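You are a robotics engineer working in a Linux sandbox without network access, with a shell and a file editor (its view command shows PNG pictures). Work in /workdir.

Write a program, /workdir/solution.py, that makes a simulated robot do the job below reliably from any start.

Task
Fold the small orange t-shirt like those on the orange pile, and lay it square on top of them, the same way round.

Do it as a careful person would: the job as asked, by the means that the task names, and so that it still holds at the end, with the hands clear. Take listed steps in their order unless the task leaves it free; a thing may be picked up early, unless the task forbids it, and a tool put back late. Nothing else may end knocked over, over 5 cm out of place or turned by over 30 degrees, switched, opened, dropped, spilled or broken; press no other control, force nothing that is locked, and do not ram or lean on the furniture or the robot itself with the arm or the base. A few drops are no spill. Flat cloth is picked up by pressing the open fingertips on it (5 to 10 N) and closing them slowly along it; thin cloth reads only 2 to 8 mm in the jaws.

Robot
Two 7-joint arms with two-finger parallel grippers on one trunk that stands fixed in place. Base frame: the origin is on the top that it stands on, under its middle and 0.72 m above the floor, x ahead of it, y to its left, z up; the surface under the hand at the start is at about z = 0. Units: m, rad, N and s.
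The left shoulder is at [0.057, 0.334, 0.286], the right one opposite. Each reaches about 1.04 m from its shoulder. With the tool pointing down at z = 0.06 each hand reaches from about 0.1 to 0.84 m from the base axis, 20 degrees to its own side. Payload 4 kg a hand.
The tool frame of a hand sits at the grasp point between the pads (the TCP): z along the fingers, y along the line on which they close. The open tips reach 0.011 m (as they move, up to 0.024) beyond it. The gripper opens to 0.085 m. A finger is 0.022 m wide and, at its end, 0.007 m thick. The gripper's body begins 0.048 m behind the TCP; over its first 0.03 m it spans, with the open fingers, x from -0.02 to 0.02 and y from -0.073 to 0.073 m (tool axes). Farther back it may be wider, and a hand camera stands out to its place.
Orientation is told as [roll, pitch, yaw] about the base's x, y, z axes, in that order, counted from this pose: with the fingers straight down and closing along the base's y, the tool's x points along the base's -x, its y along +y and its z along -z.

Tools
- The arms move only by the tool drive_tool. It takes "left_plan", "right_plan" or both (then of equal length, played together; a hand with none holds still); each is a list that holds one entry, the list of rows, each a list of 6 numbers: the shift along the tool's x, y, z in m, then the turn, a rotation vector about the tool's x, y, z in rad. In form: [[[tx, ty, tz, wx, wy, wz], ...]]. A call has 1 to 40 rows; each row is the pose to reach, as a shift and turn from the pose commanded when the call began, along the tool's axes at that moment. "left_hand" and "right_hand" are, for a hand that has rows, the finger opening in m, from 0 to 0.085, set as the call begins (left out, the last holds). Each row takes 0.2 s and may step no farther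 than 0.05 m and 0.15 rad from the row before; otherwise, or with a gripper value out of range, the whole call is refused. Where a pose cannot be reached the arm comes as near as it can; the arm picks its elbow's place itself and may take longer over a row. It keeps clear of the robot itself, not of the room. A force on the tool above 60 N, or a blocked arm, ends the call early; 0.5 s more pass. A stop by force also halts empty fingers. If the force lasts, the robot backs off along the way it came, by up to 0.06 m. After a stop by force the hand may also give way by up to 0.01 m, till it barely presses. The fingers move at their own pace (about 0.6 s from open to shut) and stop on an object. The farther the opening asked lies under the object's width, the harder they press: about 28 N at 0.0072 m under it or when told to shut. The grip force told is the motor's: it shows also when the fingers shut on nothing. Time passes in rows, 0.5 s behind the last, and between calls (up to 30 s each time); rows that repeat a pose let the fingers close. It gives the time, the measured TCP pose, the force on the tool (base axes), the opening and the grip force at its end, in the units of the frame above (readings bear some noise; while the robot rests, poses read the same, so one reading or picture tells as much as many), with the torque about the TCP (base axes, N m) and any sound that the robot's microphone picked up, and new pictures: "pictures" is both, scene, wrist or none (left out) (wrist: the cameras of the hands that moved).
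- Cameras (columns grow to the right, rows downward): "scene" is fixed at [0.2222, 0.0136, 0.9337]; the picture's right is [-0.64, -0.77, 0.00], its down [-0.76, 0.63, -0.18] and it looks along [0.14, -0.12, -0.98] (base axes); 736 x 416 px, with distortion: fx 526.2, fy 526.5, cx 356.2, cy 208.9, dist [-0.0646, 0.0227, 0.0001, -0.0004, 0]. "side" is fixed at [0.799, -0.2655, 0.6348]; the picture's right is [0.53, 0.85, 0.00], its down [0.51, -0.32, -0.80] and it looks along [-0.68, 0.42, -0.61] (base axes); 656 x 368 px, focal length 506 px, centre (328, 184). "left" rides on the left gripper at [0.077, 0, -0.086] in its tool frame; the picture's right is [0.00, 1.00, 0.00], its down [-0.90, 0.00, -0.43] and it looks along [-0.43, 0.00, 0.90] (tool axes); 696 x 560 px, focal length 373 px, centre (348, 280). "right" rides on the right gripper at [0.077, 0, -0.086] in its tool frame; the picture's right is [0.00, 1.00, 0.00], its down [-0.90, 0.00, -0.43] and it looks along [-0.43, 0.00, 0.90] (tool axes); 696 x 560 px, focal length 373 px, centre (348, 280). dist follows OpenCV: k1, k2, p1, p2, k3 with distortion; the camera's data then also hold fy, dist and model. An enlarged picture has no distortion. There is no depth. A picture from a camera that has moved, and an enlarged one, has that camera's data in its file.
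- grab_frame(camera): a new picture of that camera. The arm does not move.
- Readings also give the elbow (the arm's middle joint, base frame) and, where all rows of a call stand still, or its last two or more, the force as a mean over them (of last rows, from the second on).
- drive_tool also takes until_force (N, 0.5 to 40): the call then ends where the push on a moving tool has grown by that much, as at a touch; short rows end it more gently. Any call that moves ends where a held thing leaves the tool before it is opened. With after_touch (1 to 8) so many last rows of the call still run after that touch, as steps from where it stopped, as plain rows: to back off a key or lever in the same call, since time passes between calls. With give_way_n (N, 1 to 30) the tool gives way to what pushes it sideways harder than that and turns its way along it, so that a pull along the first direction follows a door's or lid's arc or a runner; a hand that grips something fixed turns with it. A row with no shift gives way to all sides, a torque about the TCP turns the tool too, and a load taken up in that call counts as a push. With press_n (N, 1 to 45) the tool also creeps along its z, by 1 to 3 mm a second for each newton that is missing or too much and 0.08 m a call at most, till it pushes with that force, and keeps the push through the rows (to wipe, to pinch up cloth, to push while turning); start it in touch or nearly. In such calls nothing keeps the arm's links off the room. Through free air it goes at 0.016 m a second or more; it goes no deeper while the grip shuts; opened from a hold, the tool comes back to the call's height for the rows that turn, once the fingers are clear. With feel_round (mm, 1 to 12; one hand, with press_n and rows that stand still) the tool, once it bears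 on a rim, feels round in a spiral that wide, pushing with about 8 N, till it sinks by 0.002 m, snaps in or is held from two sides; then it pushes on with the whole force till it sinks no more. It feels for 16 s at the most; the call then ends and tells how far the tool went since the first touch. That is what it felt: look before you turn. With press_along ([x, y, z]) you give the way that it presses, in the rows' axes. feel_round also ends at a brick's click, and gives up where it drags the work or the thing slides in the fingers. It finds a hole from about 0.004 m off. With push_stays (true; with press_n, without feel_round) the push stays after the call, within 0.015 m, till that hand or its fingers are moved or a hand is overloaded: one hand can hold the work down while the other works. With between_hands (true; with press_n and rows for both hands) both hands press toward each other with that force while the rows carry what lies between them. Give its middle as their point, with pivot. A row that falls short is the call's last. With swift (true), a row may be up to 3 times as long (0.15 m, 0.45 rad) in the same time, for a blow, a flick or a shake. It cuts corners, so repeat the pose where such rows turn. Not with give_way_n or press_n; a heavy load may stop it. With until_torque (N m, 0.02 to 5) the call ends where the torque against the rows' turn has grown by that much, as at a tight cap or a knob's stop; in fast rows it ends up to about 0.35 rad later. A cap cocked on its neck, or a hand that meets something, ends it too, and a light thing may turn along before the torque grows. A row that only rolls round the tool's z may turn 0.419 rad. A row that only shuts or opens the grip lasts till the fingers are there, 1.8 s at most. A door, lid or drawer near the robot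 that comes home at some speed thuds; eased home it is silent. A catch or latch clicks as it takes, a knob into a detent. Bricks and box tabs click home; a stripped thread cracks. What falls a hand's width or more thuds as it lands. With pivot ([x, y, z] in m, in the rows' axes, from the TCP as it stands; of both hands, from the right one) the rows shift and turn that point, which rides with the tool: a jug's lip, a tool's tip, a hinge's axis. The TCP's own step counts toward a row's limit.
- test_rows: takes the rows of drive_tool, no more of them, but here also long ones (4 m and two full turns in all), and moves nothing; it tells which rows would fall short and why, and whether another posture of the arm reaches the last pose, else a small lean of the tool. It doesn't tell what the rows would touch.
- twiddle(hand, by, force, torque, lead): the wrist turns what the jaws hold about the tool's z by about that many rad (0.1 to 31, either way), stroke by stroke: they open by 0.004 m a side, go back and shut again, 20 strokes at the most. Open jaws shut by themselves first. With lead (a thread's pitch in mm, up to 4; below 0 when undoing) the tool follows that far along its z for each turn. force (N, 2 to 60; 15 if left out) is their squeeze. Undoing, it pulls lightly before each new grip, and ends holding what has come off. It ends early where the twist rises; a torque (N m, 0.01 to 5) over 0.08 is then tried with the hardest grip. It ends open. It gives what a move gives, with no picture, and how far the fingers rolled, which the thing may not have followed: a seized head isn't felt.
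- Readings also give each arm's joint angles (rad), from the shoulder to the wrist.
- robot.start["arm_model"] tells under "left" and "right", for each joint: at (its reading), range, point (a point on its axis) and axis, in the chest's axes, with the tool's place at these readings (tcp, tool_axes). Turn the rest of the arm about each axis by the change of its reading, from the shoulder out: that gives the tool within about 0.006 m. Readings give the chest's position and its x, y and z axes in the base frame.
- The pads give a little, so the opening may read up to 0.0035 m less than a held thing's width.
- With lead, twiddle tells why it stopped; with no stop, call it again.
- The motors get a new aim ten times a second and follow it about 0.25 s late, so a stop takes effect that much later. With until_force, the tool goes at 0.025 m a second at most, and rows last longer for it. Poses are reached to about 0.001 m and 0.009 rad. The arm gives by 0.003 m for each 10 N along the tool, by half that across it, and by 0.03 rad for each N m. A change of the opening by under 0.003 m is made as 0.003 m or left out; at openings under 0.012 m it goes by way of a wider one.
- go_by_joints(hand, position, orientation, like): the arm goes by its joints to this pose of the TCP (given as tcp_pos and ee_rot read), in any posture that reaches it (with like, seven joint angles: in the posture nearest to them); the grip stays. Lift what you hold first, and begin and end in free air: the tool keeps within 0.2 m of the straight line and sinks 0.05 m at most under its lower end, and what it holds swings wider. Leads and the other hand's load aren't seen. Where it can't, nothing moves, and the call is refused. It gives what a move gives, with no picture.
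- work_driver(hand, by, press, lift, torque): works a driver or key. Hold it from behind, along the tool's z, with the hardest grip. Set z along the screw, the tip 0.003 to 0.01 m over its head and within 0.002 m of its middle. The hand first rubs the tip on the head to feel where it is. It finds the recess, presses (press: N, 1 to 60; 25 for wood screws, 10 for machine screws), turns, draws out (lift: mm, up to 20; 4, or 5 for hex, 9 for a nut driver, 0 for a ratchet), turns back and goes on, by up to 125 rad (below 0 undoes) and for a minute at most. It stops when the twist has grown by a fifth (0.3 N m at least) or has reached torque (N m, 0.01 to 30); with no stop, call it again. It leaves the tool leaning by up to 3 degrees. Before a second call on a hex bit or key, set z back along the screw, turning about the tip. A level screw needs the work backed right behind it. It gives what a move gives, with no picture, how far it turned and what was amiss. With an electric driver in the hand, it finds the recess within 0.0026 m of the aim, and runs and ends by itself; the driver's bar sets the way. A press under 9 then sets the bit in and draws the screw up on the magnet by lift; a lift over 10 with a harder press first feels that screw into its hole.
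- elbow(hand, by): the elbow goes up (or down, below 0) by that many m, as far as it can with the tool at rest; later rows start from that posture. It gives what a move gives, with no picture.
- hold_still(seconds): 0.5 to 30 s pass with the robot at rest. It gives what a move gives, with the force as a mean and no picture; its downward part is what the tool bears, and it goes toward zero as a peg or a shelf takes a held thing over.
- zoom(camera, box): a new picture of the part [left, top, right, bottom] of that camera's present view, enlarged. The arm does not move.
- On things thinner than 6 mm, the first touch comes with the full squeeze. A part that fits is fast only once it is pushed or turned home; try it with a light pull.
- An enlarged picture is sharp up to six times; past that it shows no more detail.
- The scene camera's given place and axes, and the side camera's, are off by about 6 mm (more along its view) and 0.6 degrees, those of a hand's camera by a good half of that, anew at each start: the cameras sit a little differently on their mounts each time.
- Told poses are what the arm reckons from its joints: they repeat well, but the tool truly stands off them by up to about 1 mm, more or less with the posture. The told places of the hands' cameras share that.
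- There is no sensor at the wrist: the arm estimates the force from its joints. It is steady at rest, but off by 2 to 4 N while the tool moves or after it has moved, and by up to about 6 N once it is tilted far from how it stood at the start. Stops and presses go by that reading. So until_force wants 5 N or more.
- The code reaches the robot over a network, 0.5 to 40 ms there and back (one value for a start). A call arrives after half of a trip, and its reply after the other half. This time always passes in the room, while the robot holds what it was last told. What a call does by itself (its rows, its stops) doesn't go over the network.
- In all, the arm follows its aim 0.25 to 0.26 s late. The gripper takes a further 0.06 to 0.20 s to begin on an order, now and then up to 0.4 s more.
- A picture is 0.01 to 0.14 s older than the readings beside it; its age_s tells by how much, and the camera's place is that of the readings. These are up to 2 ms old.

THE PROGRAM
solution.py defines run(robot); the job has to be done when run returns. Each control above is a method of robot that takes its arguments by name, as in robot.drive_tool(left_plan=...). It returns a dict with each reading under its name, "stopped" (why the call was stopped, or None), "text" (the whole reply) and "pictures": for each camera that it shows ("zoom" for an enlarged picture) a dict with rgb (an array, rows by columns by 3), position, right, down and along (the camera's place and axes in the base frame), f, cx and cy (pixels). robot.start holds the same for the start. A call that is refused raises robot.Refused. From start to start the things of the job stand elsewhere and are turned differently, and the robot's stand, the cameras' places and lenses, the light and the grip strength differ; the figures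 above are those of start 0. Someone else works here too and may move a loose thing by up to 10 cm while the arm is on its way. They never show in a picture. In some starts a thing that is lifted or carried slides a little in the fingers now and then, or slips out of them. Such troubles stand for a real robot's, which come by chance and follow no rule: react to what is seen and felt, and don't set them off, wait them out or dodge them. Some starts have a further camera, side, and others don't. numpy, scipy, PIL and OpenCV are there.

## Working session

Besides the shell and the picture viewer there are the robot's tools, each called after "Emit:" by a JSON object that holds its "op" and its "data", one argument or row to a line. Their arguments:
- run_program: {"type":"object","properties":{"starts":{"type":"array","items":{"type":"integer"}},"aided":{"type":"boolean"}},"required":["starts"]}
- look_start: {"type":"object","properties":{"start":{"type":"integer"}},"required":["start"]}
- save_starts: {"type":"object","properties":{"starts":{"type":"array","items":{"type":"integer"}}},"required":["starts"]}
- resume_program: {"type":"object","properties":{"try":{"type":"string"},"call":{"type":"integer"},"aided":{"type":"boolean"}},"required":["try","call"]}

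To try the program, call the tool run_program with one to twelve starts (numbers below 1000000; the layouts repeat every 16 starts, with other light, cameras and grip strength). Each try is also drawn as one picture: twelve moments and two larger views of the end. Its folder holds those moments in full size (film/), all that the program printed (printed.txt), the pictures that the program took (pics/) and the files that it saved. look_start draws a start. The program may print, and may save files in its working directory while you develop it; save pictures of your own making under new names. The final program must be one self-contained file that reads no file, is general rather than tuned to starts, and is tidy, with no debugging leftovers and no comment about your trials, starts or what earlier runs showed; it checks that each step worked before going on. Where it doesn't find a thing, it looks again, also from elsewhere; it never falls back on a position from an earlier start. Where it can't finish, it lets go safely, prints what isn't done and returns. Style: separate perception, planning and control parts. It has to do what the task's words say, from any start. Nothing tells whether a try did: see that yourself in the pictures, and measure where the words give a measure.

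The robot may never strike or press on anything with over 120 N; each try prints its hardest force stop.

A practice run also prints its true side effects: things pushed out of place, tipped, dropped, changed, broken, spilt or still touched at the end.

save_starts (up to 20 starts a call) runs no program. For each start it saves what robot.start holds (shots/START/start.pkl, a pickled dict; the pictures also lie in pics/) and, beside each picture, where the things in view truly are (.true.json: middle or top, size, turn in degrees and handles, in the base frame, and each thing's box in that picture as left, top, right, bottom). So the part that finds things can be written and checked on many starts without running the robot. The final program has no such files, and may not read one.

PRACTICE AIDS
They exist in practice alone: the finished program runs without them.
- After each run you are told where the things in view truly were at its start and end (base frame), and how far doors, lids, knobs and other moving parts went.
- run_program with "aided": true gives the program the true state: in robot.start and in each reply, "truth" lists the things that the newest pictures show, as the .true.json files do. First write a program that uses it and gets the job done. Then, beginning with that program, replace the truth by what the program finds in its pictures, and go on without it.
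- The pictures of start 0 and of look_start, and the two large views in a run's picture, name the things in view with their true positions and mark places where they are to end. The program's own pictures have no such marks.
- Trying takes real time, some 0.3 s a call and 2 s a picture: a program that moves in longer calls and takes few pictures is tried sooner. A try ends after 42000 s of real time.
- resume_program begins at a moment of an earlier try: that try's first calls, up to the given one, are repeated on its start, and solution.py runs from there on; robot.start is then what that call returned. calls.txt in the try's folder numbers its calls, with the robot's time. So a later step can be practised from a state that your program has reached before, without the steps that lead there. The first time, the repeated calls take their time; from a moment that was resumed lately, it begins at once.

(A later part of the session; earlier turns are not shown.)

```bash
cd /workdir/dev; cat s3_arm.py
```

```text
# =========================================================================== planning: the arms

HAND_BALLS = (((0, 0, -0.24), 0.05), ((0, 0, -0.17), 0.05), ((0, 0, -0.11), 0.048), ((0, 0.035, -0.06), 0.032),
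              ((0, -0.035, -0.06), 0.032), ((0, 0, 0), 0.022), ((0.077, 0, -0.095), 0.035),
              ((0.06, 0.025, -0.16), 0.035), ((0.06, -0.025, -0.16), 0.035))
POST_BALLS = [((0, 0, 0.02), 0.055), ((0.035, 0, 0.075), 0.045), ((-0.03, 0, 0.075), 0.05)] + [
    ((-0.25 * z, 0, z), 0.028) for z in np.arange(0.12, 0.9, 0.05)]


class Arm:
    """Kinematics of one arm, for many postures at once."""

    def __init__(self, start, hand):
        model = start["arm_model"][hand]
        chest, axes = np.array(start["chest position"]), np.array(start["chest axes"])
        self.zero, self.limits = np.array(model["at"]), np.array(model["range"])
        self.points = np.array(model["point"]) @ axes + chest
        self.axes = np.array([unit(a) for a in np.array(model["axis"]) @ axes])
        self.tcp = np.array(model["tcp"]) @ axes + chest
        self.tool = (np.array(model["tool_axes"]) @ axes).T
        self.cross = np.array([np.cross(np.eye(3), a) for a in self.axes])
        self.shoulder = self.points[1]
        self.side = np.sign(self.shoulder[1])

    def forward(self, q):
        """TCP, tool axes, joint points and joint axes."""
        turn, shift = np.broadcast_to(np.eye(3), (len(q), 3, 3)), np.zeros((len(q), 3))
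        points, axes = [], []
        for i in range(7):
            point = turn @ self.points[i] + shift
            points.append(point)
            axes.append(turn @ self.axes[i])
            d = (q[:, i] - self.zero[i])[:, None, None]
            turn = turn @ (np.eye(3) + np.sin(d) * self.cross[i] + (1 - np.cos(d)) * (self.cross[i] @ self.cross[i]))
            shift = point - turn @ self.points[i]
        return turn @ self.tcp + shift, turn @ self.tool, np.stack(points, 1), np.stack(axes, 1)

    def solve(self, q, tcp, tool, rounds):
        """Least joint steps toward a pose, within the limits; gives the postures and their misses."""
        low, high = self.limits[:, 0] + 0.02, self.limits[:, 1] - 0.02
        for k in range(rounds + 1):
            place, now, points, axes = self.forward(q)
            error = np.hstack([tcp - place, Rotation.from_matrix(tool @ now.transpose(0, 2, 1)).as_rotvec()])
            miss = norm(error[:, :3]) + 0.2 * norm(error[:, 3:])
            if k == rounds:
                return q, miss
            jacobian = np.concatenate([np.cross(axes, place[:, None] - points), axes], 2)
            for _ in range(2):
                square = jacobian.transpose(0, 2, 1) @ jacobian + 1e-4 * np.eye(6)
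                step = (jacobian @ np.linalg.solve(square, error[..., None]))[..., 0]
                stuck = ((q <= low) & (step < 0)) | ((q >= high) & (step > 0))
                if not stuck.any():
                    break
                jacobian = jacobian * ~stuck[..., None]
            step /= np.maximum(1, np.abs(step).max(1, keepdims=True) / 0.6)
            q = np.clip(q + step, low, high)

    def postures(self, way):
        """Different elbow-up postures that reach a pose."""
        tcp, tool = tool_poses([way])
        bearing = -self.side * angle_of(tcp[0] - self.shoulder)
        seeds = np.array([[bearing + 1.2 * swing, 0.5, swing, 1.7, -0.4 * swing, 1.1, roll]
                          for swing in (-1.7, -1.2, -0.8, -0.4, 0.0, 0.5, 1.0) for roll in (-2.2, 0.0, 2.2)])
        seeds[:, 0] = wrap(seeds[:, 0])
        q, miss = self.solve(np.clip(seeds, *self.limits.T), tcp, tool, 16)
        q = q[miss < 0.002]
        return q[np.unique(np.round(q / 0.3), axis=0, return_index=True)[1]]

    def follow(self, q, rows):
        """Postures along the rows (posture, row, joint) and a cost that grows near the limits."""
        track, worst = [], np.zeros(len(q))
        for tcp, tool in zip(*tool_poses(rows)):
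            new, miss = self.solve(q, tcp, tool, 2)
            worst = np.maximum(worst, miss + 0.02 * excess(np.abs(new - q).max(1), 0.45))
            track.append(new)
            q = new
        track = np.stack(track, 1)
        room = np.minimum(track - self.limits[:, 0], self.limits[:, 1] - track).min(1)
        return track, 13 * (excess(0.3, room) ** 2).sum(1) + 1000 * excess(worst, 0.002)

    def leans(self, tip, leans):
        """A rough cost of reaching a point with each of these leans, and points along the arm (lean, point, 3)."""
        upper, fore = norm(self.points[3] - self.shoulder), norm(self.points[5] - self.points[3])
        angle = norm(leans)[:, None]
        fingers = np.hstack([leans * np.sinc(angle / np.pi), -np.cos(angle)])
        wrist = tip - (norm(self.tcp - self.points[5]) + TIP) * fingers
        reach = norm(wrist - self.shoulder)[:, None]
        out = (wrist - self.shoulder) / reach
        up = [0.0, 0.0, 1.0] - out[:, 2:] * out
        along = np.minimum(upper, (upper ** 2 + reach ** 2 - fore ** 2) / (2 * reach))
        elbow = self.shoulder + along * out + np.sqrt(excess(upper ** 2, along ** 2)) * up / norm(up)[:, None]
        bend = np.arccos(np.clip(((wrist - elbow) * fingers).sum(1) / norm(wrist - elbow), -1, 1))
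        strain = (excess(reach[:, 0], 0.69) + excess(0.275, reach[:, 0]) + 0.3 * excess(bend, 1.75)
                  + excess(0.08, norm((wrist - self.shoulder)[:, :2])))
        points = [tip - 0.12 * fingers, tip - 0.22 * fingers] + [wrist + s * (elbow - wrist) for s in (0, 0.3, 0.6, 1)]
        return 60 * strain + 2 * angle[:, 0] + 2 * angle[:, 0] ** 2, np.stack(points, 1)

    def body(self, q):
        """Balls that cover the arm and its hand: centres (..., ball, 3) and radii."""
        tcp, tool, points, _ = self.forward(q.reshape(-1, 7))
        shoulder, elbow, wrist = points[:, 1], points[:, 3], points[:, 5]
        balls = [(shoulder + s * (elbow - shoulder), 0.055) for s in (0.3, 0.55, 0.8, 1.0)]
        balls += [(elbow + s * (wrist - elbow), 0.052) for s in (0.25, 0.5, 0.75, 1.0)]
        balls += [(tcp + tool @ np.array(offset), radius) for offset, radius in HAND_BALLS]
        centres = np.stack([b[0] for b in balls], 1)
        return centres.reshape(q.shape[:-1] + centres.shape[1:]), np.array([b[1] for b in balls])


HOVER = 0.15         # the height from which a hand comes down on cloth
OPEN, BITE = 0.085, 0.032
LEANS = disc(1.05, 0.06)
GAZE = unit([-0.19, 0.0, 0.98])      # the middle of what a hand's camera sees past the fingers, in tool axes
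EYE, EYE_AXES = np.array([0.077, 0.0, -0.086]), np.array([[0.0, 1.0, 0.0], [-0.9, 0.0, -0.43], [-0.43, 0.0, 0.9]])


def least_gap(centres, radii, other_centres, other_radii):
    """The least gap between two sets of balls at each moment."""
    return (norm(centres[..., :, None, :] - other_centres[..., None, :, :])
            - radii[:, None] - other_radii).min((-1, -2))


def crowding(gap):
    return (excess(0.025, gap) / 0.012) ** 2


# Routes by hand from a pinch to a release, with their cost and, if any, a function for the cost of later steps.
Candidate = namedtuple("Candidate", "cost routes sequel", defaults=[None])


class Plan:
    """Routes for the hands, and the postures in which to begin them. Each route runs: clear of the other hand,
    over the spot, pinch, ..., release, up, clear of the other hand."""

    def __init__(self, cost, routes, postures):
        self.cost, self.postures = cost, postures
        self.approach, self.over, self.pinch, self.release = (
            {hand: route[k] for hand, route in routes.items()} for k in (0, 1, 2, -3))
        self.carry = {hand: route[3:-2] for hand, route in routes.items()}
        self.retreat = {hand: route[-2:] for hand, route in routes.items()}


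class Planner:
    """Finds postures and leans with which the arms can follow routes and keep clear of the robot."""
    FEASIBLE = 8.0

    def __init__(self, start):
        self.arms = {hand: Arm(start, hand) for hand in HANDS}
        fixed = POST_BALLS + [(at_height(arm.shoulder, z), 0.055) for arm in self.arms.values()
                              for z in (0.03, 0.09, 0.15, 0.21, 0.27)]
        self.fixed = np.array([ball[0] for ball in fixed], float), np.array([ball[1] for ball in fixed])
        self.post = tuple(part[:len(POST_BALLS)] for part in self.fixed)

    def balls(self, joints, openings):
        """Balls that cover all of the robot that can get into a picture."""
        parts = [self.fixed]
        for hand, arm in self.arms.items():
            centres, radii = arm.body(joints[hand])
            tcp, tool = arm.forward(joints[hand][None])[:2]
            fingers = np.array([(0, side * (openings[hand] / 2 + out), z, radius) for side in (-1, 1) for out, z, radius
                                in ((0.004, 0.008, 0.016), (0.006, -0.006, 0.017), (0.008, -0.022, 0.02))])
            solid = radii > 0.025
            parts += [(centres[solid], radii[solid]), (tcp[0] + fingers[:, :3] @ tool[0].T, fingers[:, 3])]
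        return np.vstack([part[0] for part in parts]), np.concatenate([part[1] for part in parts])

    def strain(self, hand, points):
        """A rough cost of pinching cloth at these points."""
        away = norm(points - self.arms[hand].shoulder[:2])
        return ((excess(0.26, away) / 0.05) ** 2 + (excess(away, 0.68) / 0.07) ** 2
                + (excess(0.135, norm(points - [0.03, 0.0])) / 0.02) ** 2 + (excess(0.0, points[..., 0]) / 0.05) ** 2)

    def pair_strain(self, left, right):
        crossed = excess(right[..., 1] - left[..., 1], 0) / (0.3 * norm(left - right))
        return self.strain("left", left) + self.strain("right", right) + crossed ** 2

    def posture_cost(self, hand, track):
        """Cost of the arm's nearness to the robot's fixed parts and to the table, and its balls."""
        centres, radii = self.arms[hand].body(track)
        gap = least_gap(centres[..., 2:, :], radii[2:], *self.fixed).min(1)
        low = excess(0.45, centres[..., 3, 2].min(1)) + excess(0.18, centres[..., 7, 2].min(1))
        return crowding(gap) + 10 * low, centres, radii

    def options(self, hand, rows, now):
        """The best few ways to follow rows, with the hand either way round: (cost, flip, posture, balls)."""
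        arm, found = self.arms[hand], []
        for flip in (0.0, np.pi):
            flipped = [way.but(yaw=way.yaw + flip) for way in rows]
            postures = arm.postures(flipped[0])
            if len(postures):
                track, cost = arm.follow(postures, flipped)
                extra, centres, radii = self.posture_cost(hand, track[:, ::2])
                cost += extra + 0.05 * np.abs(postures - now).max(1)
                found += [(cost[i], flip, postures[i], (centres[i], radii)) for i in np.argsort(cost)[:6]]
        return [option for option in found if option[0] < self.FEASIBLE]

    def leaning(self, ways, pinching=False):
        """Poses for one or both hands with the least leans that bring them into reach and keep the arms apart.
        For a pinch, both fingers stay level."""
        shortlists = []
        for hand, way in ways.items():
            leans = np.outer(np.arange(-10, 11) * 0.06, heading(way.yaw)) if pinching else LEANS
            cost, points = self.arms[hand].leans(way.tip, leans)
            few = np.argsort(cost)[:70]
            cost = cost[few] + crowding(least_gap(points[few], np.full(6, 0.05), *self.post))
            shortlists.append((leans[few], cost, points[few]))
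        if len(ways) == 1 or norm(ways["left"].tip - ways["right"].tip) > 0.45:
            picks = [np.argmin(cost) for _, cost, _ in shortlists]
        else:
            (_, cost_a, points_a), (_, cost_b, points_b) = shortlists
            gap = least_gap(points_a[:, None], np.full(6, 0.055), points_b[None], np.full(6, 0.055))
            picks = np.unravel_index(np.argmin(cost_a[:, None] + cost_b + crowding(gap - 0.015)), gap.shape)
        return {hand: way.but(lean=leans[pick])
                for (hand, way), (leans, _, _), pick in zip(ways.items(), shortlists, picks)}

    def rising(self, ways):
        """The poses over the hands' places: straight above them, and from there clear of each other."""
        above = {hand: way.but(z=HOVER + excess(way.tip[2], 0.03)) for hand, way in ways.items()}
        if len(ways) == 1:
            return [above, above]
        apart = {hand: (way.tip - ways[OTHER[hand]].tip)[:2] for hand, way in ways.items()}
        return [above, self.leaning({hand: way.but(xy=way.tip[:2] + unit(apart[hand]) * excess(0.28, norm(apart[hand])) / 2)
                                     for hand, way in above.items()})]

    def plan(self, routes, joints):
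        stations = [self.leaning(dict(zip(routes, ways)), k == 0) for k, ways in enumerate(zip(*routes.values()))]
        stations = self.rising(stations[0])[::-1] + stations + self.rising(stations[-1])
        routes = {hand: [station[hand] for station in stations] for hand in routes}
        rows, choices = in_rows({hand: route[:1] + route for hand, route in routes.items()}), []
        for hand in HANDS:
            if hand in rows:
                choices.append(self.options(hand, rows[hand], joints[hand]))
            else:
                posture = self.parked(hand, joints)[1]
                choices.append([(0.0, 0.0, posture, self.arms[hand].body(posture))])
            if not choices[-1]:
                return None
        cost, pair = min(((a[0] + b[0] + crowding(least_gap(*a[3], *b[3]).min()), (a, b))
                          for a, b in itertools.product(*choices)), key=lambda choice: choice[0])
        chosen = dict(zip(HANDS, pair))
        cost += sum(2 * norm(route[2].lean) for route in routes.values())
        routes = {hand: [way.but(yaw=way.yaw + chosen[hand][1]) for way in route] for hand, route in routes.items()}
        return Plan(cost, routes, {hand: chosen[hand][2] for hand in HANDS}) if cost < self.FEASIBLE else None

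    def best(self, candidates, joints):
        """The best plan among candidates, or None."""
        best, found = None, 0
        for candidate in sorted(candidates, key=lambda candidate: candidate.cost)[:50]:
            if best and (candidate.cost + 0.4 > best.cost or found > 9):
                break
            plan = self.plan(candidate.routes, joints)
            if plan:
                found += 1
                plan.cost += candidate.cost
                if candidate.sequel and (best is None or plan.cost < best.cost):
                    plan.cost += candidate.sequel()
                best = plan if best is None or plan.cost < best.cost else best
        return best

    def nearest(self, hand, way, now):
        """The best posture for one pose: (cost, posture)."""
        arm = self.arms[hand]
        postures = arm.postures(way)
        if not len(postures):
            return np.inf, now
        cost = (arm.follow(postures, [way])[1] + self.posture_cost(hand, postures[:, None])[0]
                + 0.1 * np.abs(postures - now).max(1) + 0.02 * np.abs(postures - now).sum(1))
        return cost.min(), postures[np.argmin(cost)]

    def parked(self, hand, joints):
        """A pose out of the other hand's way, and its posture."""
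        arm = self.arms[hand]
        spot = arm.shoulder[:2] + [0.29, 0.12 * arm.side]
        tcp, tool = arm.forward(joints[hand][None])[:2]
        now = Way.of_tool(tcp[0], tool[0])
        if norm(now.tip - at_height(spot, 0.28)) < 0.03:
            return now, joints[hand]
        ways = [Way(spot, 0.28, now.yaw + turn) for turn in (0.0, -1.2, 1.2)]
        costs, postures = zip(*[self.nearest(hand, way, joints[hand]) for way in ways])
        return ways[np.argmin(costs)], postures[np.argmin(costs)]

    def viewpoint(self, wanted, height, joints, not_from=()):
        """The hand that can best look at these points of the table, and goals (pose, posture) for both hands."""
        spot, found = (wanted.min(0) + wanted.max(0)) / 2, []
        rest = {hand: self.parked(hand, joints) for hand in HANDS}
        for hand, yaw in itertools.product(HANDS, np.arange(8) * np.pi / 4):
            way = Way(spot, height, yaw)
            for _ in range(8):
                way = self.leaning({hand: way})[hand]
                (tcp,), (tool,) = tool_poses([way])
                eye, gaze = tcp + tool @ EYE, tool @ GAZE
                miss = spot - (eye - gaze * eye[2] / min(gaze[2], -0.3))[:2]
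                way = way.but(xy=way.tip[:2] + 0.5 * miss)
            cost, posture = self.nearest(hand, way, joints[hand])
            goals = {**rest, hand: (way, posture)}
            postures = {name: goal[1] for name, goal in goals.items()}
            rays = at_height(wanted, 0.0) - eye
            x, y, z = EYE_AXES @ tool.T @ rays.T
            lost = (np.abs(x) > 0.88 * z) | (y < -0.72 * z) | (y > 0.7 * z) | behind_balls(
                eye, rays / norm(rays)[:, None], *self.balls(postures, dict.fromkeys(HANDS, OPEN)))
            gap = least_gap(*self.arms["left"].body(postures["left"]), *self.arms["right"].body(postures["right"]))
            cost += 15 * lost.mean() + 4 * (norm(eye[:2] - spot) / eye[2]) ** 2 + crowding(gap)
            found.append((cost + sum(20 * excess(0.15, norm(eye - used)) for used in not_from), hand, goals))
        return min(found, key=lambda choice: choice[0])[1:]

    def sequence(self, goals, joints):
        """Moves (hand, pose, posture) that bring both arms to their goals and keep them clear of each other."""
        aside = {hand: self.parked(hand, joints) for hand in HANDS}
        found = []
        for parked in ((), HANDS[:1], HANDS[1:], HANDS, HANDS[::-1]):
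            for order in (HANDS, HANDS[::-1]):
                moves = [(hand, *aside[hand]) for hand in parked] + [(hand, *goals[hand]) for hand in order]
                now, gap = dict(joints), 0.02
                for hand, _, posture in moves:
                    track = now[hand] + np.linspace(0, 1, 20)[2:, None] * (posture - now[hand])
                    other = self.arms[OTHER[hand]].body(now[OTHER[hand]])
                    gap = min(gap, least_gap(*self.arms[hand].body(track), *other).min())
                    now[hand] = posture
                found.append((0.003 * len(parked) - gap, moves))
        return min(found, key=lambda choice: choice[0])[1]
```

```bash
cd /workdir/dev; cat s4_plan.py
```

```text
# =========================================================================== planning: laying the shirt out

HEM, SLEEVE = np.array([0.146, 0.417]), np.array([0.24, 0.114])
SHOULDERS = np.array([[0.145, 0.051], [0.115, 0.039], [0.085, 0.027]])
# Pairs of points by which the shirt may be held: their worth, and whether it can come to lie flat from them.
PAIRS = [(HEM, HEM * MIRROR, 1.0, True), (SLEEVE, SLEEVE * MIRROR, 0.55, False)]
PAIRS += [(point, point * MIRROR, worth, True) for point, worth in zip(SHOULDERS, (1.0, 0.9, 0.7))]
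PAIRS += [(HEM * side, top * side * across, worth, False) for side in (np.ones(2), MIRROR)
          for top, across, worth in ((SLEEVE, MIRROR, 0.45), (SLEEVE, 1, 0.45), (SHOULDERS[1], MIRROR, 0.4),
                                     (SHOULDERS[1], 1, 0.5))]
BODY = np.vstack([RIM, [p for p in disc(0.35, 0.04) + [0, LENGTH / 2] if FLAT.distance(p) < -0.015]])
# The way down on which hanging cloth stays taut: the way still to go and the height, as shares of its length,
# and the share of the drag still to come.
DESCENT = ((1.0, 1.04, 1.0), (0.83, 0.94, 0.8), (0.65, 0.81, 0.6), (0.42, 0.63, 0.4), (0.13, 0.31, 0.2),
           (0.02, 0.09, 0.08), (0.0, 0.0, 0.0))
LET_GO = 0.012       # the fingertips' height over the cloth's bed when they open
DRAG = 0.05


class Hold:
    """Where to pinch the shirt, and the room that it takes when laid from there. `ends` and `cover` are given in
    the frame of the lay, whose y runs from the hands to the cloth's tail. `pattern` is that frame on the pattern,
    where that is known; `final` tells that the shirt should come to lie flat on its face; `tip` is the direction
    of the corner that a single hand takes."""

    def __init__(self, spots, span, cover, cost=0.0, pattern=None, final=False, tip=None):
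        self.spots, self.cover, self.cost = np.array(spots), cover, cost
        self.pattern, self.final, self.tip = pattern, final, tip
        self.ends = np.array([[-span / 2, 0], [span / 2, 0]])[:len(spots)]
        self.drop = cover[:, 1].max()

    @classmethod
    def by_pattern(cls, spots, points, cost, final):
        if left_of(points[1] - points[0]) @ (FLAT.middle - points[0]) < 0:
            spots, points = spots[::-1], points[::-1]
        frame = Frame(points.mean(0), angle_of(points[1] - points[0]))
        cover = frame.local(BODY)
        cover[:, 1] = np.abs(cover[:, 1])
        span = max(norm(spots[1] - spots[0]), 0.96 * norm(points[1] - points[0]))
        return cls(spots, span, cover, cost, frame, final)

    @classmethod
    def unknown(cls, spots, widths, drop, tip=None):
        """The cloth is taken to cover a trapezium with these widths at the hands and at its tail."""
        cover = np.array([(across * np.interp(share, (0, 1), widths), share * drop)
                          for across in np.linspace(-0.5, 0.5, 9) for share in np.linspace(0, 1, 11)])
        return cls(spots, norm(spots[-1] - spots[0]), cover, tip=tip)


def known_holds(patch, lays, tried):
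    """Holds at points that the readings of the outline agree on and that lie open: (score, pair, holds), best first.
    Pairs that have just been tried count for less."""
    lays = lays[:8]
    belief = np.exp(-(np.array([lay.cost for lay in lays]) - lays[0].cost) / 2.5)
    trust = np.exp(-(excess(lays[0].cost, 22) / 8) ** 2)
    found = []
    for lay, (pair, (a, b, worth, final)) in itertools.product(lays[:4], enumerate(PAIRS)):
        points = np.array([a, b])
        spots, fits = (np.array(part) for part in zip(*[lay.match(point) for point in points]))
        bare = np.prod([1.0 if lay.layers(spot) < 2 else 0.45 for spot in spots])
        agree = [min(norm(other.place(points * m) - spots).max() for m in (1, MIRROR)) < 0.04 for other in lays]
        score = trust * worth * bare * fits.prod() * np.average(agree, weights=belief)
        score *= 0.55 ** sum(norm(PAIRS[old][0] - a) + norm(PAIRS[old][1] - b) < 0.15 for old in tried[-2:])
        if norm(spots[0] - spots[1]) > 0.155 and score > 0.03:
            if lay.turned_over(PRINT_AT) == (patch.print_at is None):
                points = points * MIRROR
            found.append((score, pair, [Hold.by_pattern(spots, points, 0.0, final),
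                                        Hold.by_pattern(spots, points * MIRROR, 16.0 * final, False)]))
    return sorted(found, key=lambda choice: -choice[0])


def blind_holds(shape, last_ends):
    """Holds at corners of a shirt whose lie is not understood: by two far corners, else by one. Best first."""
    tips = [(point - 0.014 * outward, outward, sharp) for point, outward, sharp in shape.tips()]
    fresh = lambda *spots: any(all(norm(spot - end) > 0.05 for end in last_ends) for spot in spots)
    found = []
    for spot, outward, sharp in tips:
        score = sharp + norm(spot - shape.middle) - 0.3 * (not fresh(spot))
        found.append((score, None, [Hold.unknown([spot], (0.1, 0.28), 0.48, outward)]))
    for (a, _, sharp_a), (b, _, sharp_b) in itertools.combinations(tips, 2):
        span = norm(a - b)
        if span > 0.3 and min(sharp_a, sharp_b) > 0.6 and fresh(a, b):
            drop = np.interp(span, (0.3, 0.42), (0.44, 0.32))
            found.append((sharp_a + sharp_b + span, None,
                          [Hold.unknown(order, (span, 0.2), drop) for order in ([a, b], [b, a])]))
    return sorted(found, key=lambda choice: -choice[0])


def lies_flat(lay):
    """Whether the body of the shirt lies flat, whatever its sleeves do."""
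    marks = [point * side for point in (HEM, np.array([HALF_WIDTH, 0.28]), SHOULDERS[2]) for side in (1, MIRROR)]
    return min(lay.match(mark, 0.04, 0.01)[1] for mark in marks) > 0.5


def taut_descent(drop, drag):
    """The way down for cloth that hangs this far: (way still to go, height over its bed)."""
    return [(way * drop + pull * drag, height * drop) for way, height, pull in DESCENT]


def carry_routes(hands, spots, ends, tail, descent, middle, lines=None, bed=0.0):
    """Routes that lift cloth by these spots till it hangs free, and lay it down with the hands ending at `ends`
    and the cloth behind them in the direction `tail`. `lines` are a single hand's yaw before and after."""
    order = np.array([1 if hand == "left" else -1 for hand in hands]) * (len(hands) - 1)
    if lines is None:
        lines = [wrap(angle_of(order @ pair) - np.pi / 2) + np.pi / 2 for pair in (spots, ends)]
    spans = norm(spots[0] - spots[-1]), norm(ends[0] - ends[-1])
    start, end, drop = spots.mean(0), ends.mean(0), descent[0][1]
    lifted, hung = start + 0.7 * (middle - start), end + tail * descent[0][0]
    stations = [(start, 0.0, 0.0), (start + 0.25 * (middle - start), 0.35 * drop, 0.0), (lifted, drop, 0.0)]
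    count = max(2, int(np.ceil(abs(lines[1] - lines[0]) / 0.5)))
    stations += [(lifted + share * (hung - lifted), drop + bed + 0.04, share) for share in np.arange(1, count + 1) / count]
    stations += [(end + tail * way, bed + LET_GO + height, 1.0) for way, height in descent]
    routes = {hand: [] for hand in hands}
    for centre, z, share in stations:
        line, span = np.interp(share, (0, 1), lines), np.interp(share, (0, 1), spans)
        for hand, side in zip(hands, order):
            routes[hand].append(Way(centre + side * span / 2 * heading(line), z, line))
    return routes


def lay_candidates(hold, shape, table, planner, pile, folding_cost):
    """Places on the table for the shirt, with the routes that lay it there."""
    origins = MAP[::10, ::10].reshape(-1, 2)
    origins = origins[table.room(origins) > 0.015].astype(float)
    tail = hold.cover[hold.cover[:, 1] > 0.8 * hold.drop] + [0, DRAG]
    cover, weights = np.vstack([hold.cover, tail]), np.r_[np.full(len(hold.cover), 0.12), np.full(len(tail), 0.03)]
    if hold.pattern is not None:
        weights[np.flatnonzero(np.abs(BODY[:, 0]) > HALF_WIDTH + 0.02)] = 0.05
    found = []
    for angle in np.arange(24) * np.pi / 12:
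        turn = Frame((0, 0), angle)
        placed = lambda points: origins + turn.place(points)[:, None]
        cost = hold.cost + weights @ np.clip(1 - table.room(placed(cover)) / 0.03, 0, 2.5) ** 2
        ends, hung = placed(hold.ends), placed(hold.ends + [0, hold.drop + DRAG])
        cost += ((excess(0.035, table.room(ends)) / 0.012) ** 2).sum(0) + 0.5 * excess(0.12, table.room(ends)).sum(0)
        if hold.final:
            cost += folding_strain(planner, table, lambda points: placed(hold.pattern.local(points)), pile)
        elif hold.pattern is not None:
            cost += 2 * abs(np.sin(angle - hold.pattern.angle))      # lying sideways, it can be taken either way round
        for hands in itertools.permutations(HANDS, len(hold.spots)):
            if len(hands) == 1:
                total = cost + sum(planner.strain(hands[0], points[0]) for points in (hold.spots, ends, hung))
                lines = [(angle_of(hold.tip), angle_of(hold.tip) + wrap(angle + spin - angle_of(hold.tip)))
                         for spin in (np.pi / 2, np.pi)]
            else:
                left, right = hands.index("left"), hands.index("right")
                total = cost + sum(weight * planner.pair_strain(points[left], points[right])
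                                   for weight, points in ((1, hold.spots), (1, ends), (0.5, hung)))
                lines = [None]
            i = np.argmin(total)
            sequel = None
            if hold.final:
                sequel = partial(folding_cost, Frame(placed(hold.pattern.local([[0, 0]]))[0, i], angle - hold.pattern.angle))
            found += [Candidate(total[i] + (0.1 * abs(line[1] - line[0]) if line else 0),
                                carry_routes(hands, hold.spots, ends[:, i], turn.axes[1], taut_descent(hold.drop, DRAG),
                                             shape.middle, line), sequel) for line in lines]
    return found


# =========================================================================== planning: folding

SIDE_HEM = np.array([HALF_WIDTH - 0.008, LENGTH - 0.016])
PACKET_HOLD = np.array([[0.075, 0.026], [-0.075, 0.026]])
GATHER = 0.018       # how much farther than the fingertips an edge comes to lie once they open


def folding_strain(planner, table, place, pile):
    """A rough cost of the folds and of the move to the pile, for a shirt whose pattern `place` puts on the table."""
    pairs = [place(np.array([SLEEVE, HEM]) * side) for side in (1, MIRROR)] + [place(PACKET_HOLD + [0, 0.39])]
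    cost = sum(np.minimum(planner.pair_strain(a, b), planner.pair_strain(b, a)) for a, b in pairs)
    cost += np.minimum(*[planner.pair_strain(*place(hold)) + planner.pair_strain(*pile.box.frame.place(hold[::-1]))
                         for hold in (PACKET_HOLD, PACKET_HOLD[::-1])])
    pinched = place(np.vstack([PACKET_HOLD, SIDE_HEM, SIDE_HEM * MIRROR]))
    return 0.4 * cost + ((excess(0.04, table.room(pinched)) / 0.015) ** 2).sum(0)


def fold_candidates(planner, spots, landings, bed):
    """Routes that take edges up at these spots and over to where they are to land."""
    routes = []
    for spot, landing in zip(spots, landings):
        half, yaw = (spot - landing) / 2, angle_of(spot - landing) + np.pi / 2
        routes.append([Way(spot, 0.0, yaw)] + [
            Way(landing + half * (1 + np.cos(t)), (bed + LET_GO) * min(1, t) + 0.78 * norm(half) * np.sin(t), yaw,
                step=0.035) for t in np.arange(1, 9) * np.pi / 8])
    return [Candidate(0.1 * sum(planner.strain(hand, spot) for hand, spot in zip(hands, spots)), dict(zip(hands, routes)))
            for hands in itertools.permutations(HANDS, len(spots))]


def side_spots(lay, side):
    """Where to take one side of the flat shirt: by whatever of its sleeve lies farthest out, and by its hem corner."""
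    edge = lay.frame.local(lay.shape.outline) * [side, 1]
    edge = edge[edge[:, 1] < 0.22]
    farthest = edge[np.argmax(edge[:, 0] - 0.15 * np.abs(edge[:, 1] - 0.08))]
    return np.array([lay.frame.place((farthest - [0.011, 0]) * [side, 1]), lay.match(SIDE_HEM * [side, 1])[0]])


def side_candidates(planner, frame, spots, crease):
    """Folds the side with these spots in, along a line this far from the shirt's middle."""
    across = frame.local(spots)[:, 0]
    outward = np.sign(across[0]) * frame.axes[0]
    return fold_candidates(planner, spots, spots - np.outer(2 * (np.abs(across) - crease) - GATHER, outward), 0.003)


def hem_candidates(planner, frame, length):
    """Brings the hem of the strip up to its shoulders."""
    across = PACKET_HOLD * [1, 0]
    return fold_candidates(planner, frame.place(across + [0, length - 0.008]),
                           frame.place(across + [0, 0.026 + GATHER]), 0.008)


def tuck_candidates(planner, box):
    """Folds in what sticks out of a side of the strip."""
    outward = np.sign(box.frame.local(box.stray)[0]) * box.frame.axes[0]
    spot = box.stray - 0.008 * outward
    return fold_candidates(planner, [spot], [spot - (2 * box.sticks_out + 0.005) * outward], 0.006)


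def transfer_candidates(frame, length, pile):
    """Takes the packet by its shoulders and lays it face up on the pile."""
    ends = pile.box.frame.place(PACKET_HOLD * MIRROR + [0, 0.012 + (pile.box.length - length) / 2])
    return [Candidate(0.0, carry_routes(hands, frame.place(PACKET_HOLD), ends, pile.box.frame.axes[1],
                                        taut_descent(length - 0.035, 0.015), frame.place([0, length]), bed=pile.top + 0.004))
            for hands in itertools.permutations(HANDS)]
```

```bash
cd /workdir/dev; cat s5_act.py
```

```text
# =========================================================================== control

class Hands:
    """Moves the arms, takes the pictures and feels whether cloth is held."""

    def __init__(self, robot, planner):
        self.robot, self.planner, self.reading = robot, planner, robot.start
        self.at = {hand: self.measured(hand) for hand in HANDS}

    def measured(self, hand):
        axes = Rotation.from_euler("xyz", self.reading[hand + "_ee_rot"]).as_matrix() @ TOOL_DOWN
        return Way.of_tool(np.array(self.reading[hand + "_tcp_pos"]), axes)

    @property
    def joints(self):
        return {hand: np.array(self.reading[hand + "_joint angles"]) for hand in HANDS}

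    def holds(self, hands):
        return all(0.001 < self.reading[hand + "_width"] < 0.025 for hand in hands)

    def view(self, camera):
        balls = self.planner.balls(self.joints, {hand: self.reading[hand + "_width"] for hand in HANDS})
        return View(self.reading["pictures"][camera], *balls)

    def play(self, rows, opening=None, pictures=None):
        """Plays rows for one or both hands, and tells how many of them were reached."""
        count = len(next(iter(rows.values())))
        for first in range(0, count, 40):
            call = {"pictures": pictures} if pictures else {}
            for hand, ways in rows.items():
                tcp, axes = tool_poses([self.at[hand]] + ways[first:first + 40])
                turns = Rotation.from_matrix(axes[0].T @ axes[1:]).as_rotvec()
                call[hand + "_plan"] = [np.hstack([(tcp[1:] - tcp[0]) @ axes[0], turns]).tolist()]
                if opening is not None:
                    call[hand + "_hand"] = opening
            self.reading = self.robot.drive_tool(**call)
            now = {hand: self.measured(hand) for hand in rows}
            misses = np.max([[norm(way.tip - now[hand].tip) + 0.15 * abs(wrap(way.yaw - now[hand].yaw))
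                              + 0.15 * norm(way.lean - now[hand].lean) for way in ways[first:first + 40]]
                             for hand, ways in rows.items()], 0)
            arrived = not self.reading["stopped"] and misses[-1] < 0.022
            reached = first + (len(misses) - 1 if arrived else int(np.argmin(misses)))
            for hand, ways in rows.items():
                goal = ways[reached]
                self.at[hand] = goal if arrived else now[hand].but(yaw=goal.yaw + wrap(now[hand].yaw - goal.yaw))
            if not arrived:
                return reached
        return count

    def drive(self, routes, opening=None, pictures=None):
        rows = in_rows({hand: [self.at[hand]] + list(route) for hand, route in routes.items()})
        return self.play(rows, opening, pictures) == len(next(iter(rows.values())))

    def jump(self, hand, way, posture):
        """Goes by the joints; where that is refused, by way of the pose at the side."""
        if np.abs(posture - self.joints[hand]).max() < 0.02:
            return
        for stops in ([(way, posture)], [self.planner.parked(hand, self.joints), (way, posture)]):
            try:
                for stop, like in stops:
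                    (tcp,), (axes,) = tool_poses([stop])
                    self.reading = self.robot.go_by_joints(
                        hand=hand, position=tcp.tolist(), like=like.tolist(),
                        orientation=Rotation.from_matrix(axes @ TOOL_DOWN).as_euler("xyz").tolist())
                    self.at[hand] = self.measured(hand)
                    if self.reading["stopped"] or norm(self.at[hand].tip - stop.tip) > 0.01:
                        raise Setback(f"the {hand} arm was stopped on its way")
                    self.at[hand] = stop
                return
            except self.robot.Refused:
                continue
        raise Setback(f"the {hand} arm found no way")

    def travel(self, goals):
        for move in self.planner.sequence(goals, self.joints):
            self.jump(*move)

    def look(self, wanted, height, not_from=()):
        """Looks at points of the table with the camera of one hand; gives that hand and its view."""
        hand, goals = self.planner.viewpoint(wanted, height, self.joints, not_from)
        self.travel(goals)
        self.drive({hand: [self.at[hand]]}, OPEN, "wrist")
        return hand, self.view(hand)

    def look_beside(self, hand):
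        """A second view from a little to the side, with the camera turned as before."""
        here, arm = self.at[hand], self.planner.arms[hand]
        ways = [here.but(xy=here.tip[:2] + side * 0.13 * left_of(heading(here.yaw))) for side in (-1, 1)]
        cost = lambda way: arm.follow(self.joints[hand][None], in_rows({hand: [here, way]})[hand])[1][0]
        self.drive({hand: [min(ways, key=lambda way: cost(way) + self.planner.strain(hand, way.tip[:2]))]})
        self.drive({hand: [self.at[hand]]}, pictures="wrist")
        return self.view(hand)

    def hover(self, plan):
        """Brings the hands over the spots that they are to pinch; gives their views."""
        self.travel({hand: (plan.approach[hand], plan.postures[hand]) if hand in plan.approach
                     else self.planner.parked(hand, self.joints) for hand in HANDS})
        for hand, way in plan.over.items():
            self.at[hand] = self.at[hand].but(yaw=way.yaw + wrap(self.at[hand].yaw - way.yaw))
        if not self.drive({hand: [way] for hand, way in plan.over.items()}, BITE, "wrist"):
            raise Setback("the hands did not get over the cloth")
        return {hand: self.view(hand) for hand in plan.over}

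    def pinch(self, spots):
        """Presses the open fingertips on the cloth and closes them along it."""
        depth = {hand: way.tip[2] + 0.001 + 0.009 * np.sin(norm(way.lean)) for hand, way in spots.items()}
        pressed = lambda hand: spots[hand].but(z=depth[hand] - fingertip_drop(BITE), step=0.012)
        if not self.drive({hand: [way.but(z=way.tip[2] + 0.05), way.but(z=way.tip[2] + 0.02), pressed(hand)]
                           for hand, way in spots.items()}):
            raise Setback("the fingers did not get down to the cloth")
        for _ in range(4):
            light = [hand for hand in spots if self.reading[hand + "_wrist_force"][2] < 3.0]
            if light:
                depth.update({hand: depth[hand] - 0.002 for hand in light})
                self.drive({hand: [pressed(hand)] for hand in light})
        self.drive({hand: [way.but(z=depth[hand])] * 2 for hand, way in spots.items()}, 0.0)
        if not self.holds(spots):
            raise Setback("the pinch caught no cloth")

    def carry(self, routes):
        """Follows the routes with the cloth, and feels for it where it hangs and at the end. After a slip or a stop
        high up, it is brought back down the same way."""
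        rows = in_rows({hand: [self.at[hand]] + route for hand, route in routes.items()})
        heights = np.array([way.tip[2] for way in next(iter(rows.values()))])
        hung = np.flatnonzero(heights > heights.max() - 1e-6)[-1] + 1
        done = 0
        for stop in [hung, len(heights)] if heights.max() > 0.22 else [len(heights)]:
            done += self.play({hand: ways[done:stop] for hand, ways in rows.items()})
            if done < stop or not self.holds(routes):
                trouble = "the arms did not get through" if self.holds(routes) else "the cloth slipped from the fingers"
                if done > 1 and heights[done - 1] > heights[-1] + 0.06:
                    self.drive({hand: ways[done - 1::-1] for hand, ways in rows.items()})
                raise Setback(trouble)

    def let_go(self, hands):
        """Opens the fingers a little and lifts them clear, from wherever they are."""
        for _ in range(3):
            if self.drive({hand: [self.at[hand]] * 2 + [self.at[hand].but(z=max(self.at[hand].tip[2], HOVER))]
                           for hand in hands}, BITE):
                return

    def carry_out(self, plan):
        try:
            self.pinch(plan.pinch)
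            self.carry(plan.carry)
        except (Setback, self.robot.Refused):
            self.let_go(plan.pinch)
            raise
        if not self.drive({hand: [self.at[hand]] * 2 + ways for hand, ways in plan.retreat.items()}, BITE):
            self.let_go(plan.pinch)


class Job:
    """Looks, picks the next step from what is seen, and has the hands take it."""
    STEPS = 24
    SEARCH = [(0.35, 0.0), (0.35, 0.4), (0.35, -0.4), (0.6, 0.2), (0.6, -0.2), (0.12, 0.18), (0.12, -0.18),
              (0.1, 0.6), (0.1, -0.6)]

    def __init__(self, robot):
        self.planner = Planner(robot.start)
        self.hands, self.table = Hands(robot, self.planner), TableTop()
        self.pile = None
        self.frame = None            # the shirt's frame, from the first fold on
        self.expected = None         # points that the shirt is expected to cover
        self.last_ends = []          # where the hands last let go
        self.tried = []              # the pairs of points by which it was last held
        self.misplaced = 0           # how often it lay flat at a place that is bad for folding
        self.doubted = False         # whether the last step was given up on a closer look
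        self.leads = []
        for camera in sorted(robot.start["pictures"], key=lambda name: (name in HANDS, name == "scene")):
            labels = from_above([self.hands.view(camera)], 0.02)
            self.table.update(labels)
            self.leads += [patch for patch in patches_on(labels) if norm(patch.shape.middle) < 0.85]

    # ----------------------------------------------------------------------- looking

    def spots_to_search(self, liking):
        spots = []
        for spot in [patch.shape.middle for patch in sorted(self.leads, key=liking)] + list(np.array(self.SEARCH)):
            if all(norm(spot - other) > 0.1 for other in spots):
                spots.append(spot)
        return spots

    def measure_pile(self, spot):
        hand, view = self.hands.look(spot + disc(0.17, 0.04), 0.3)
        return Pile([view, self.hands.look_beside(hand)], spot)

    def find_pile(self):
        spots = self.spots_to_search(lambda patch: (patch.print_at is None, -patch.shape.area))
        spots = ([self.pile.box.middle] if self.pile else []) + spots
        for _ in range(len(spots) + 3):
            if not spots:
                break
            try:
                pile = self.measure_pile(spots.pop(0))
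            except Setback:
                continue
            if pile.seen.whole and pile.box:
                self.pile = pile
                return
            spots.insert(0 if not pile.seen.whole else len(spots), pile.seen.shape.middle)
        raise Setback("the pile was not found")

    def survey(self, wanted):
        """The shirt as seen from above, with more looks while a part of it is out of sight; or None."""
        views, patch = [], None
        while len(views) < 3 and (not views or (patch and not patch.whole)):
            views.append(self.hands.look(wanted, 0.46, [view.position for view in views])[1])
            labels = from_above(views, pile=self.pile)
            patch = next((patch for patch in patches_on(labels) if patch.shape.area > 0.012), None)
            if patch and not patch.whole:
                wanted = (patch.cut[::4, None] + disc(0.06, 0.04)).reshape(-1, 2)
        self.table.update(labels, patch)
        return patch

    def find_shirt(self):
        spots = [spot for spot in self.spots_to_search(lambda patch: -patch.shape.area)
                 if self.pile.box.beyond(spot) > 0.02]
        for wanted in [self.expected] * (self.expected is not None) + [spot + disc(0.26, 0.05) for spot in spots]:
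            patch = self.survey(wanted)
            if patch:
                self.expected = patch.shape.middle + disc(0.26, 0.05)
                return patch
        raise Setback("the shirt was not found")

    def still_there(self, plan, patch, views):
        """Whether the hovering hands see the cloth where the survey saw it."""
        steps = np.arange(-0.06, 0.06, 0.003)
        for hand, view in views.items():
            points = plan.pinch[hand].tip[:2] + np.stack(np.meshgrid(steps, steps), -1)
            labels, inside = view.labels_at(points, 0.004), patch.shape.distance(points)
            missing, extra = (labels == TABLE) & (inside < -0.012), (labels == CLOTH) & (inside > 0.016)
            if np.mean(missing | (extra & (self.pile.box.beyond(points) > 0.03))) > 0.06:
                return False
        return True

    # ----------------------------------------------------------------------- deciding

    def best(self, candidates):
        return self.planner.best(candidates, self.hands.joints)

    @property
    def crease(self):
        """How far from the shirt's middle its sides are folded."""
        return self.pile.box.width / 2 - 0.003

    def side_plan(self, frame, spots):
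        return self.best(side_candidates(self.planner, frame, spots, self.crease))

    def folding_cost(self, frame):
        """What the folds and the move to the pile would cost the arms, for a shirt lying flat in this frame."""
        plans = [self.side_plan(frame, frame.place(np.array([SLEEVE, SIDE_HEM]) * side)) for side in (1, MIRROR)]
        plans += [self.best(hem_candidates(self.planner, frame, LENGTH)),
                  self.best(transfer_candidates(frame, self.pile.box.length, self.pile))]
        return sum(0.7 * plan.cost if plan else 15.0 for plan in plans)

    def next_fold(self, patch):
        """The step that follows the folds made so far, or None if the shirt does not lie as they should leave it."""
        crease, box = self.crease, Box(patch.shape, self.frame.angle)
        if box.filled > 0.85 and abs(box.width - 2 * crease) < 0.024 and patch.print_at is None:
            self.frame = box.frame
            if abs(box.length - LENGTH) < 0.03:
                if box.sticks_out > 0.014 and abs(box.frame.local(box.stray)[0]) > box.width / 2 + 0.014:
                    return "tuck in", self.best(tuck_candidates(self.planner, box))
                return "fold the hem up", self.best(hem_candidates(self.planner, box.frame, box.length))
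            if abs(box.length - self.pile.box.length) < 0.025 and box.sticks_out < 0.02:
                self.find_pile()
                return "lay it on the pile", self.best(transfer_candidates(box.frame, box.length, self.pile))
        for side in (1, -1):
            lay = lay_near(patch.shape, self.frame, [side], crease)
            along = lay.frame.place([[side * crease, y] for y in (0.06, 0.2, 0.3, 0.4)])
            if (np.median(np.abs(patch.shape.distance(along))) < 0.014 and lay.match(HEM * [-side, 1])[1] > 0.45
                    and abs(wrap(lay.frame.angle - self.frame.angle)) < 0.3):
                self.frame = lay.frame
                return "fold the second side", self.side_plan(lay.frame, side_spots(lay, -side))
        return None, None

    def first_fold(self, patch, lays):
        """The fold of one side if the shirt lies flat on its face where it can be folded, else None."""
        lay = next(lay for lay in lays if lay.creases == 0)
        if patch.print_at is not None or not lies_flat(lay):
            return None
        if self.misplaced < 2 and self.folding_cost(lay.frame) > 14:
            self.misplaced += 1
            return None
        plans = [self.side_plan(lay.frame, side_spots(lay, side)) for side in (1, -1)]
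        if not all(plans):
            return None
        self.frame = lay.frame
        return max(plans, key=lambda plan: plan.cost)

    def next_lay(self, patch, lays):
        """The best way to lift the shirt and lay it out again."""
        known, blind = known_holds(patch, lays, self.tried), blind_holds(patch.shape, self.last_ends)
        sure = [choice for choice in known if choice[0] > 0.12]
        for _, pair, holds in sure[:3] + blind[:5]:
            plan = self.best([candidate for hold in holds for candidate in
                              lay_candidates(hold, patch.shape, self.table, self.planner, self.pile,
                                             self.folding_cost)])
            if plan:
                self.tried = [] if pair is None else self.tried + [pair]
                return plan
        raise Setback("no hold on the shirt is within reach")

    def next_step(self, patch):
        name, plan = self.next_fold(patch) if self.frame else (None, None)
        if plan:
            return name, plan
        self.frame, lays = None, read_lays(patch.shape)
        plan = self.first_fold(patch, lays)
        return ("fold the first side", plan) if plan else ("lay it out", self.next_lay(patch, lays))

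    # ----------------------------------------------------------------------- doing

    def lies_on_pile(self):
        before, after = self.pile, self.measure_pile(self.pile.box.middle)
        shift, overhang = norm(after.print_at - before.print_at), before.box.beyond(after.seen.shape.outline).max()
        print(f"pile: {1000 * (after.top - before.top):.0f} mm higher, print {1000 * shift:.0f} mm from the one "
              f"below, overhang {1000 * overhang:.0f} mm")
        return True

    def step(self):
        """Takes one step; tells whether the job is done."""
        if self.pile is None:
            self.find_pile()
        patch = self.find_shirt()
        name, plan = self.next_step(patch)
        print(name)
        views = self.hands.hover(plan)
        self.doubted = not self.doubted and not self.still_there(plan, patch, views)
        if self.doubted:
            raise Setback("the shirt has been moved")
        self.hands.carry_out(plan)
        self.last_ends = [way.tip[:2] for way in plan.release.values()]
        if name == "lay it out":
            hung = np.mean([route[-len(DESCENT)].tip[:2] for route in plan.carry.values()], 0)
            self.expected = 0.58 * np.mean(self.last_ends, 0) + 0.42 * hung + disc(0.28, 0.05)
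        return name == "lay it on the pile" and self.lies_on_pile()

    def run(self):
        for _ in range(self.STEPS):
            try:
                if self.step():
                    return True
            except (Setback, self.hands.robot.Refused) as trouble:
                print("setback:", trouble)
        return False


def run(robot):
    job = Job(robot)
    if not job.run():
        print("not done: the shirt does not lie folded on the pile")
```

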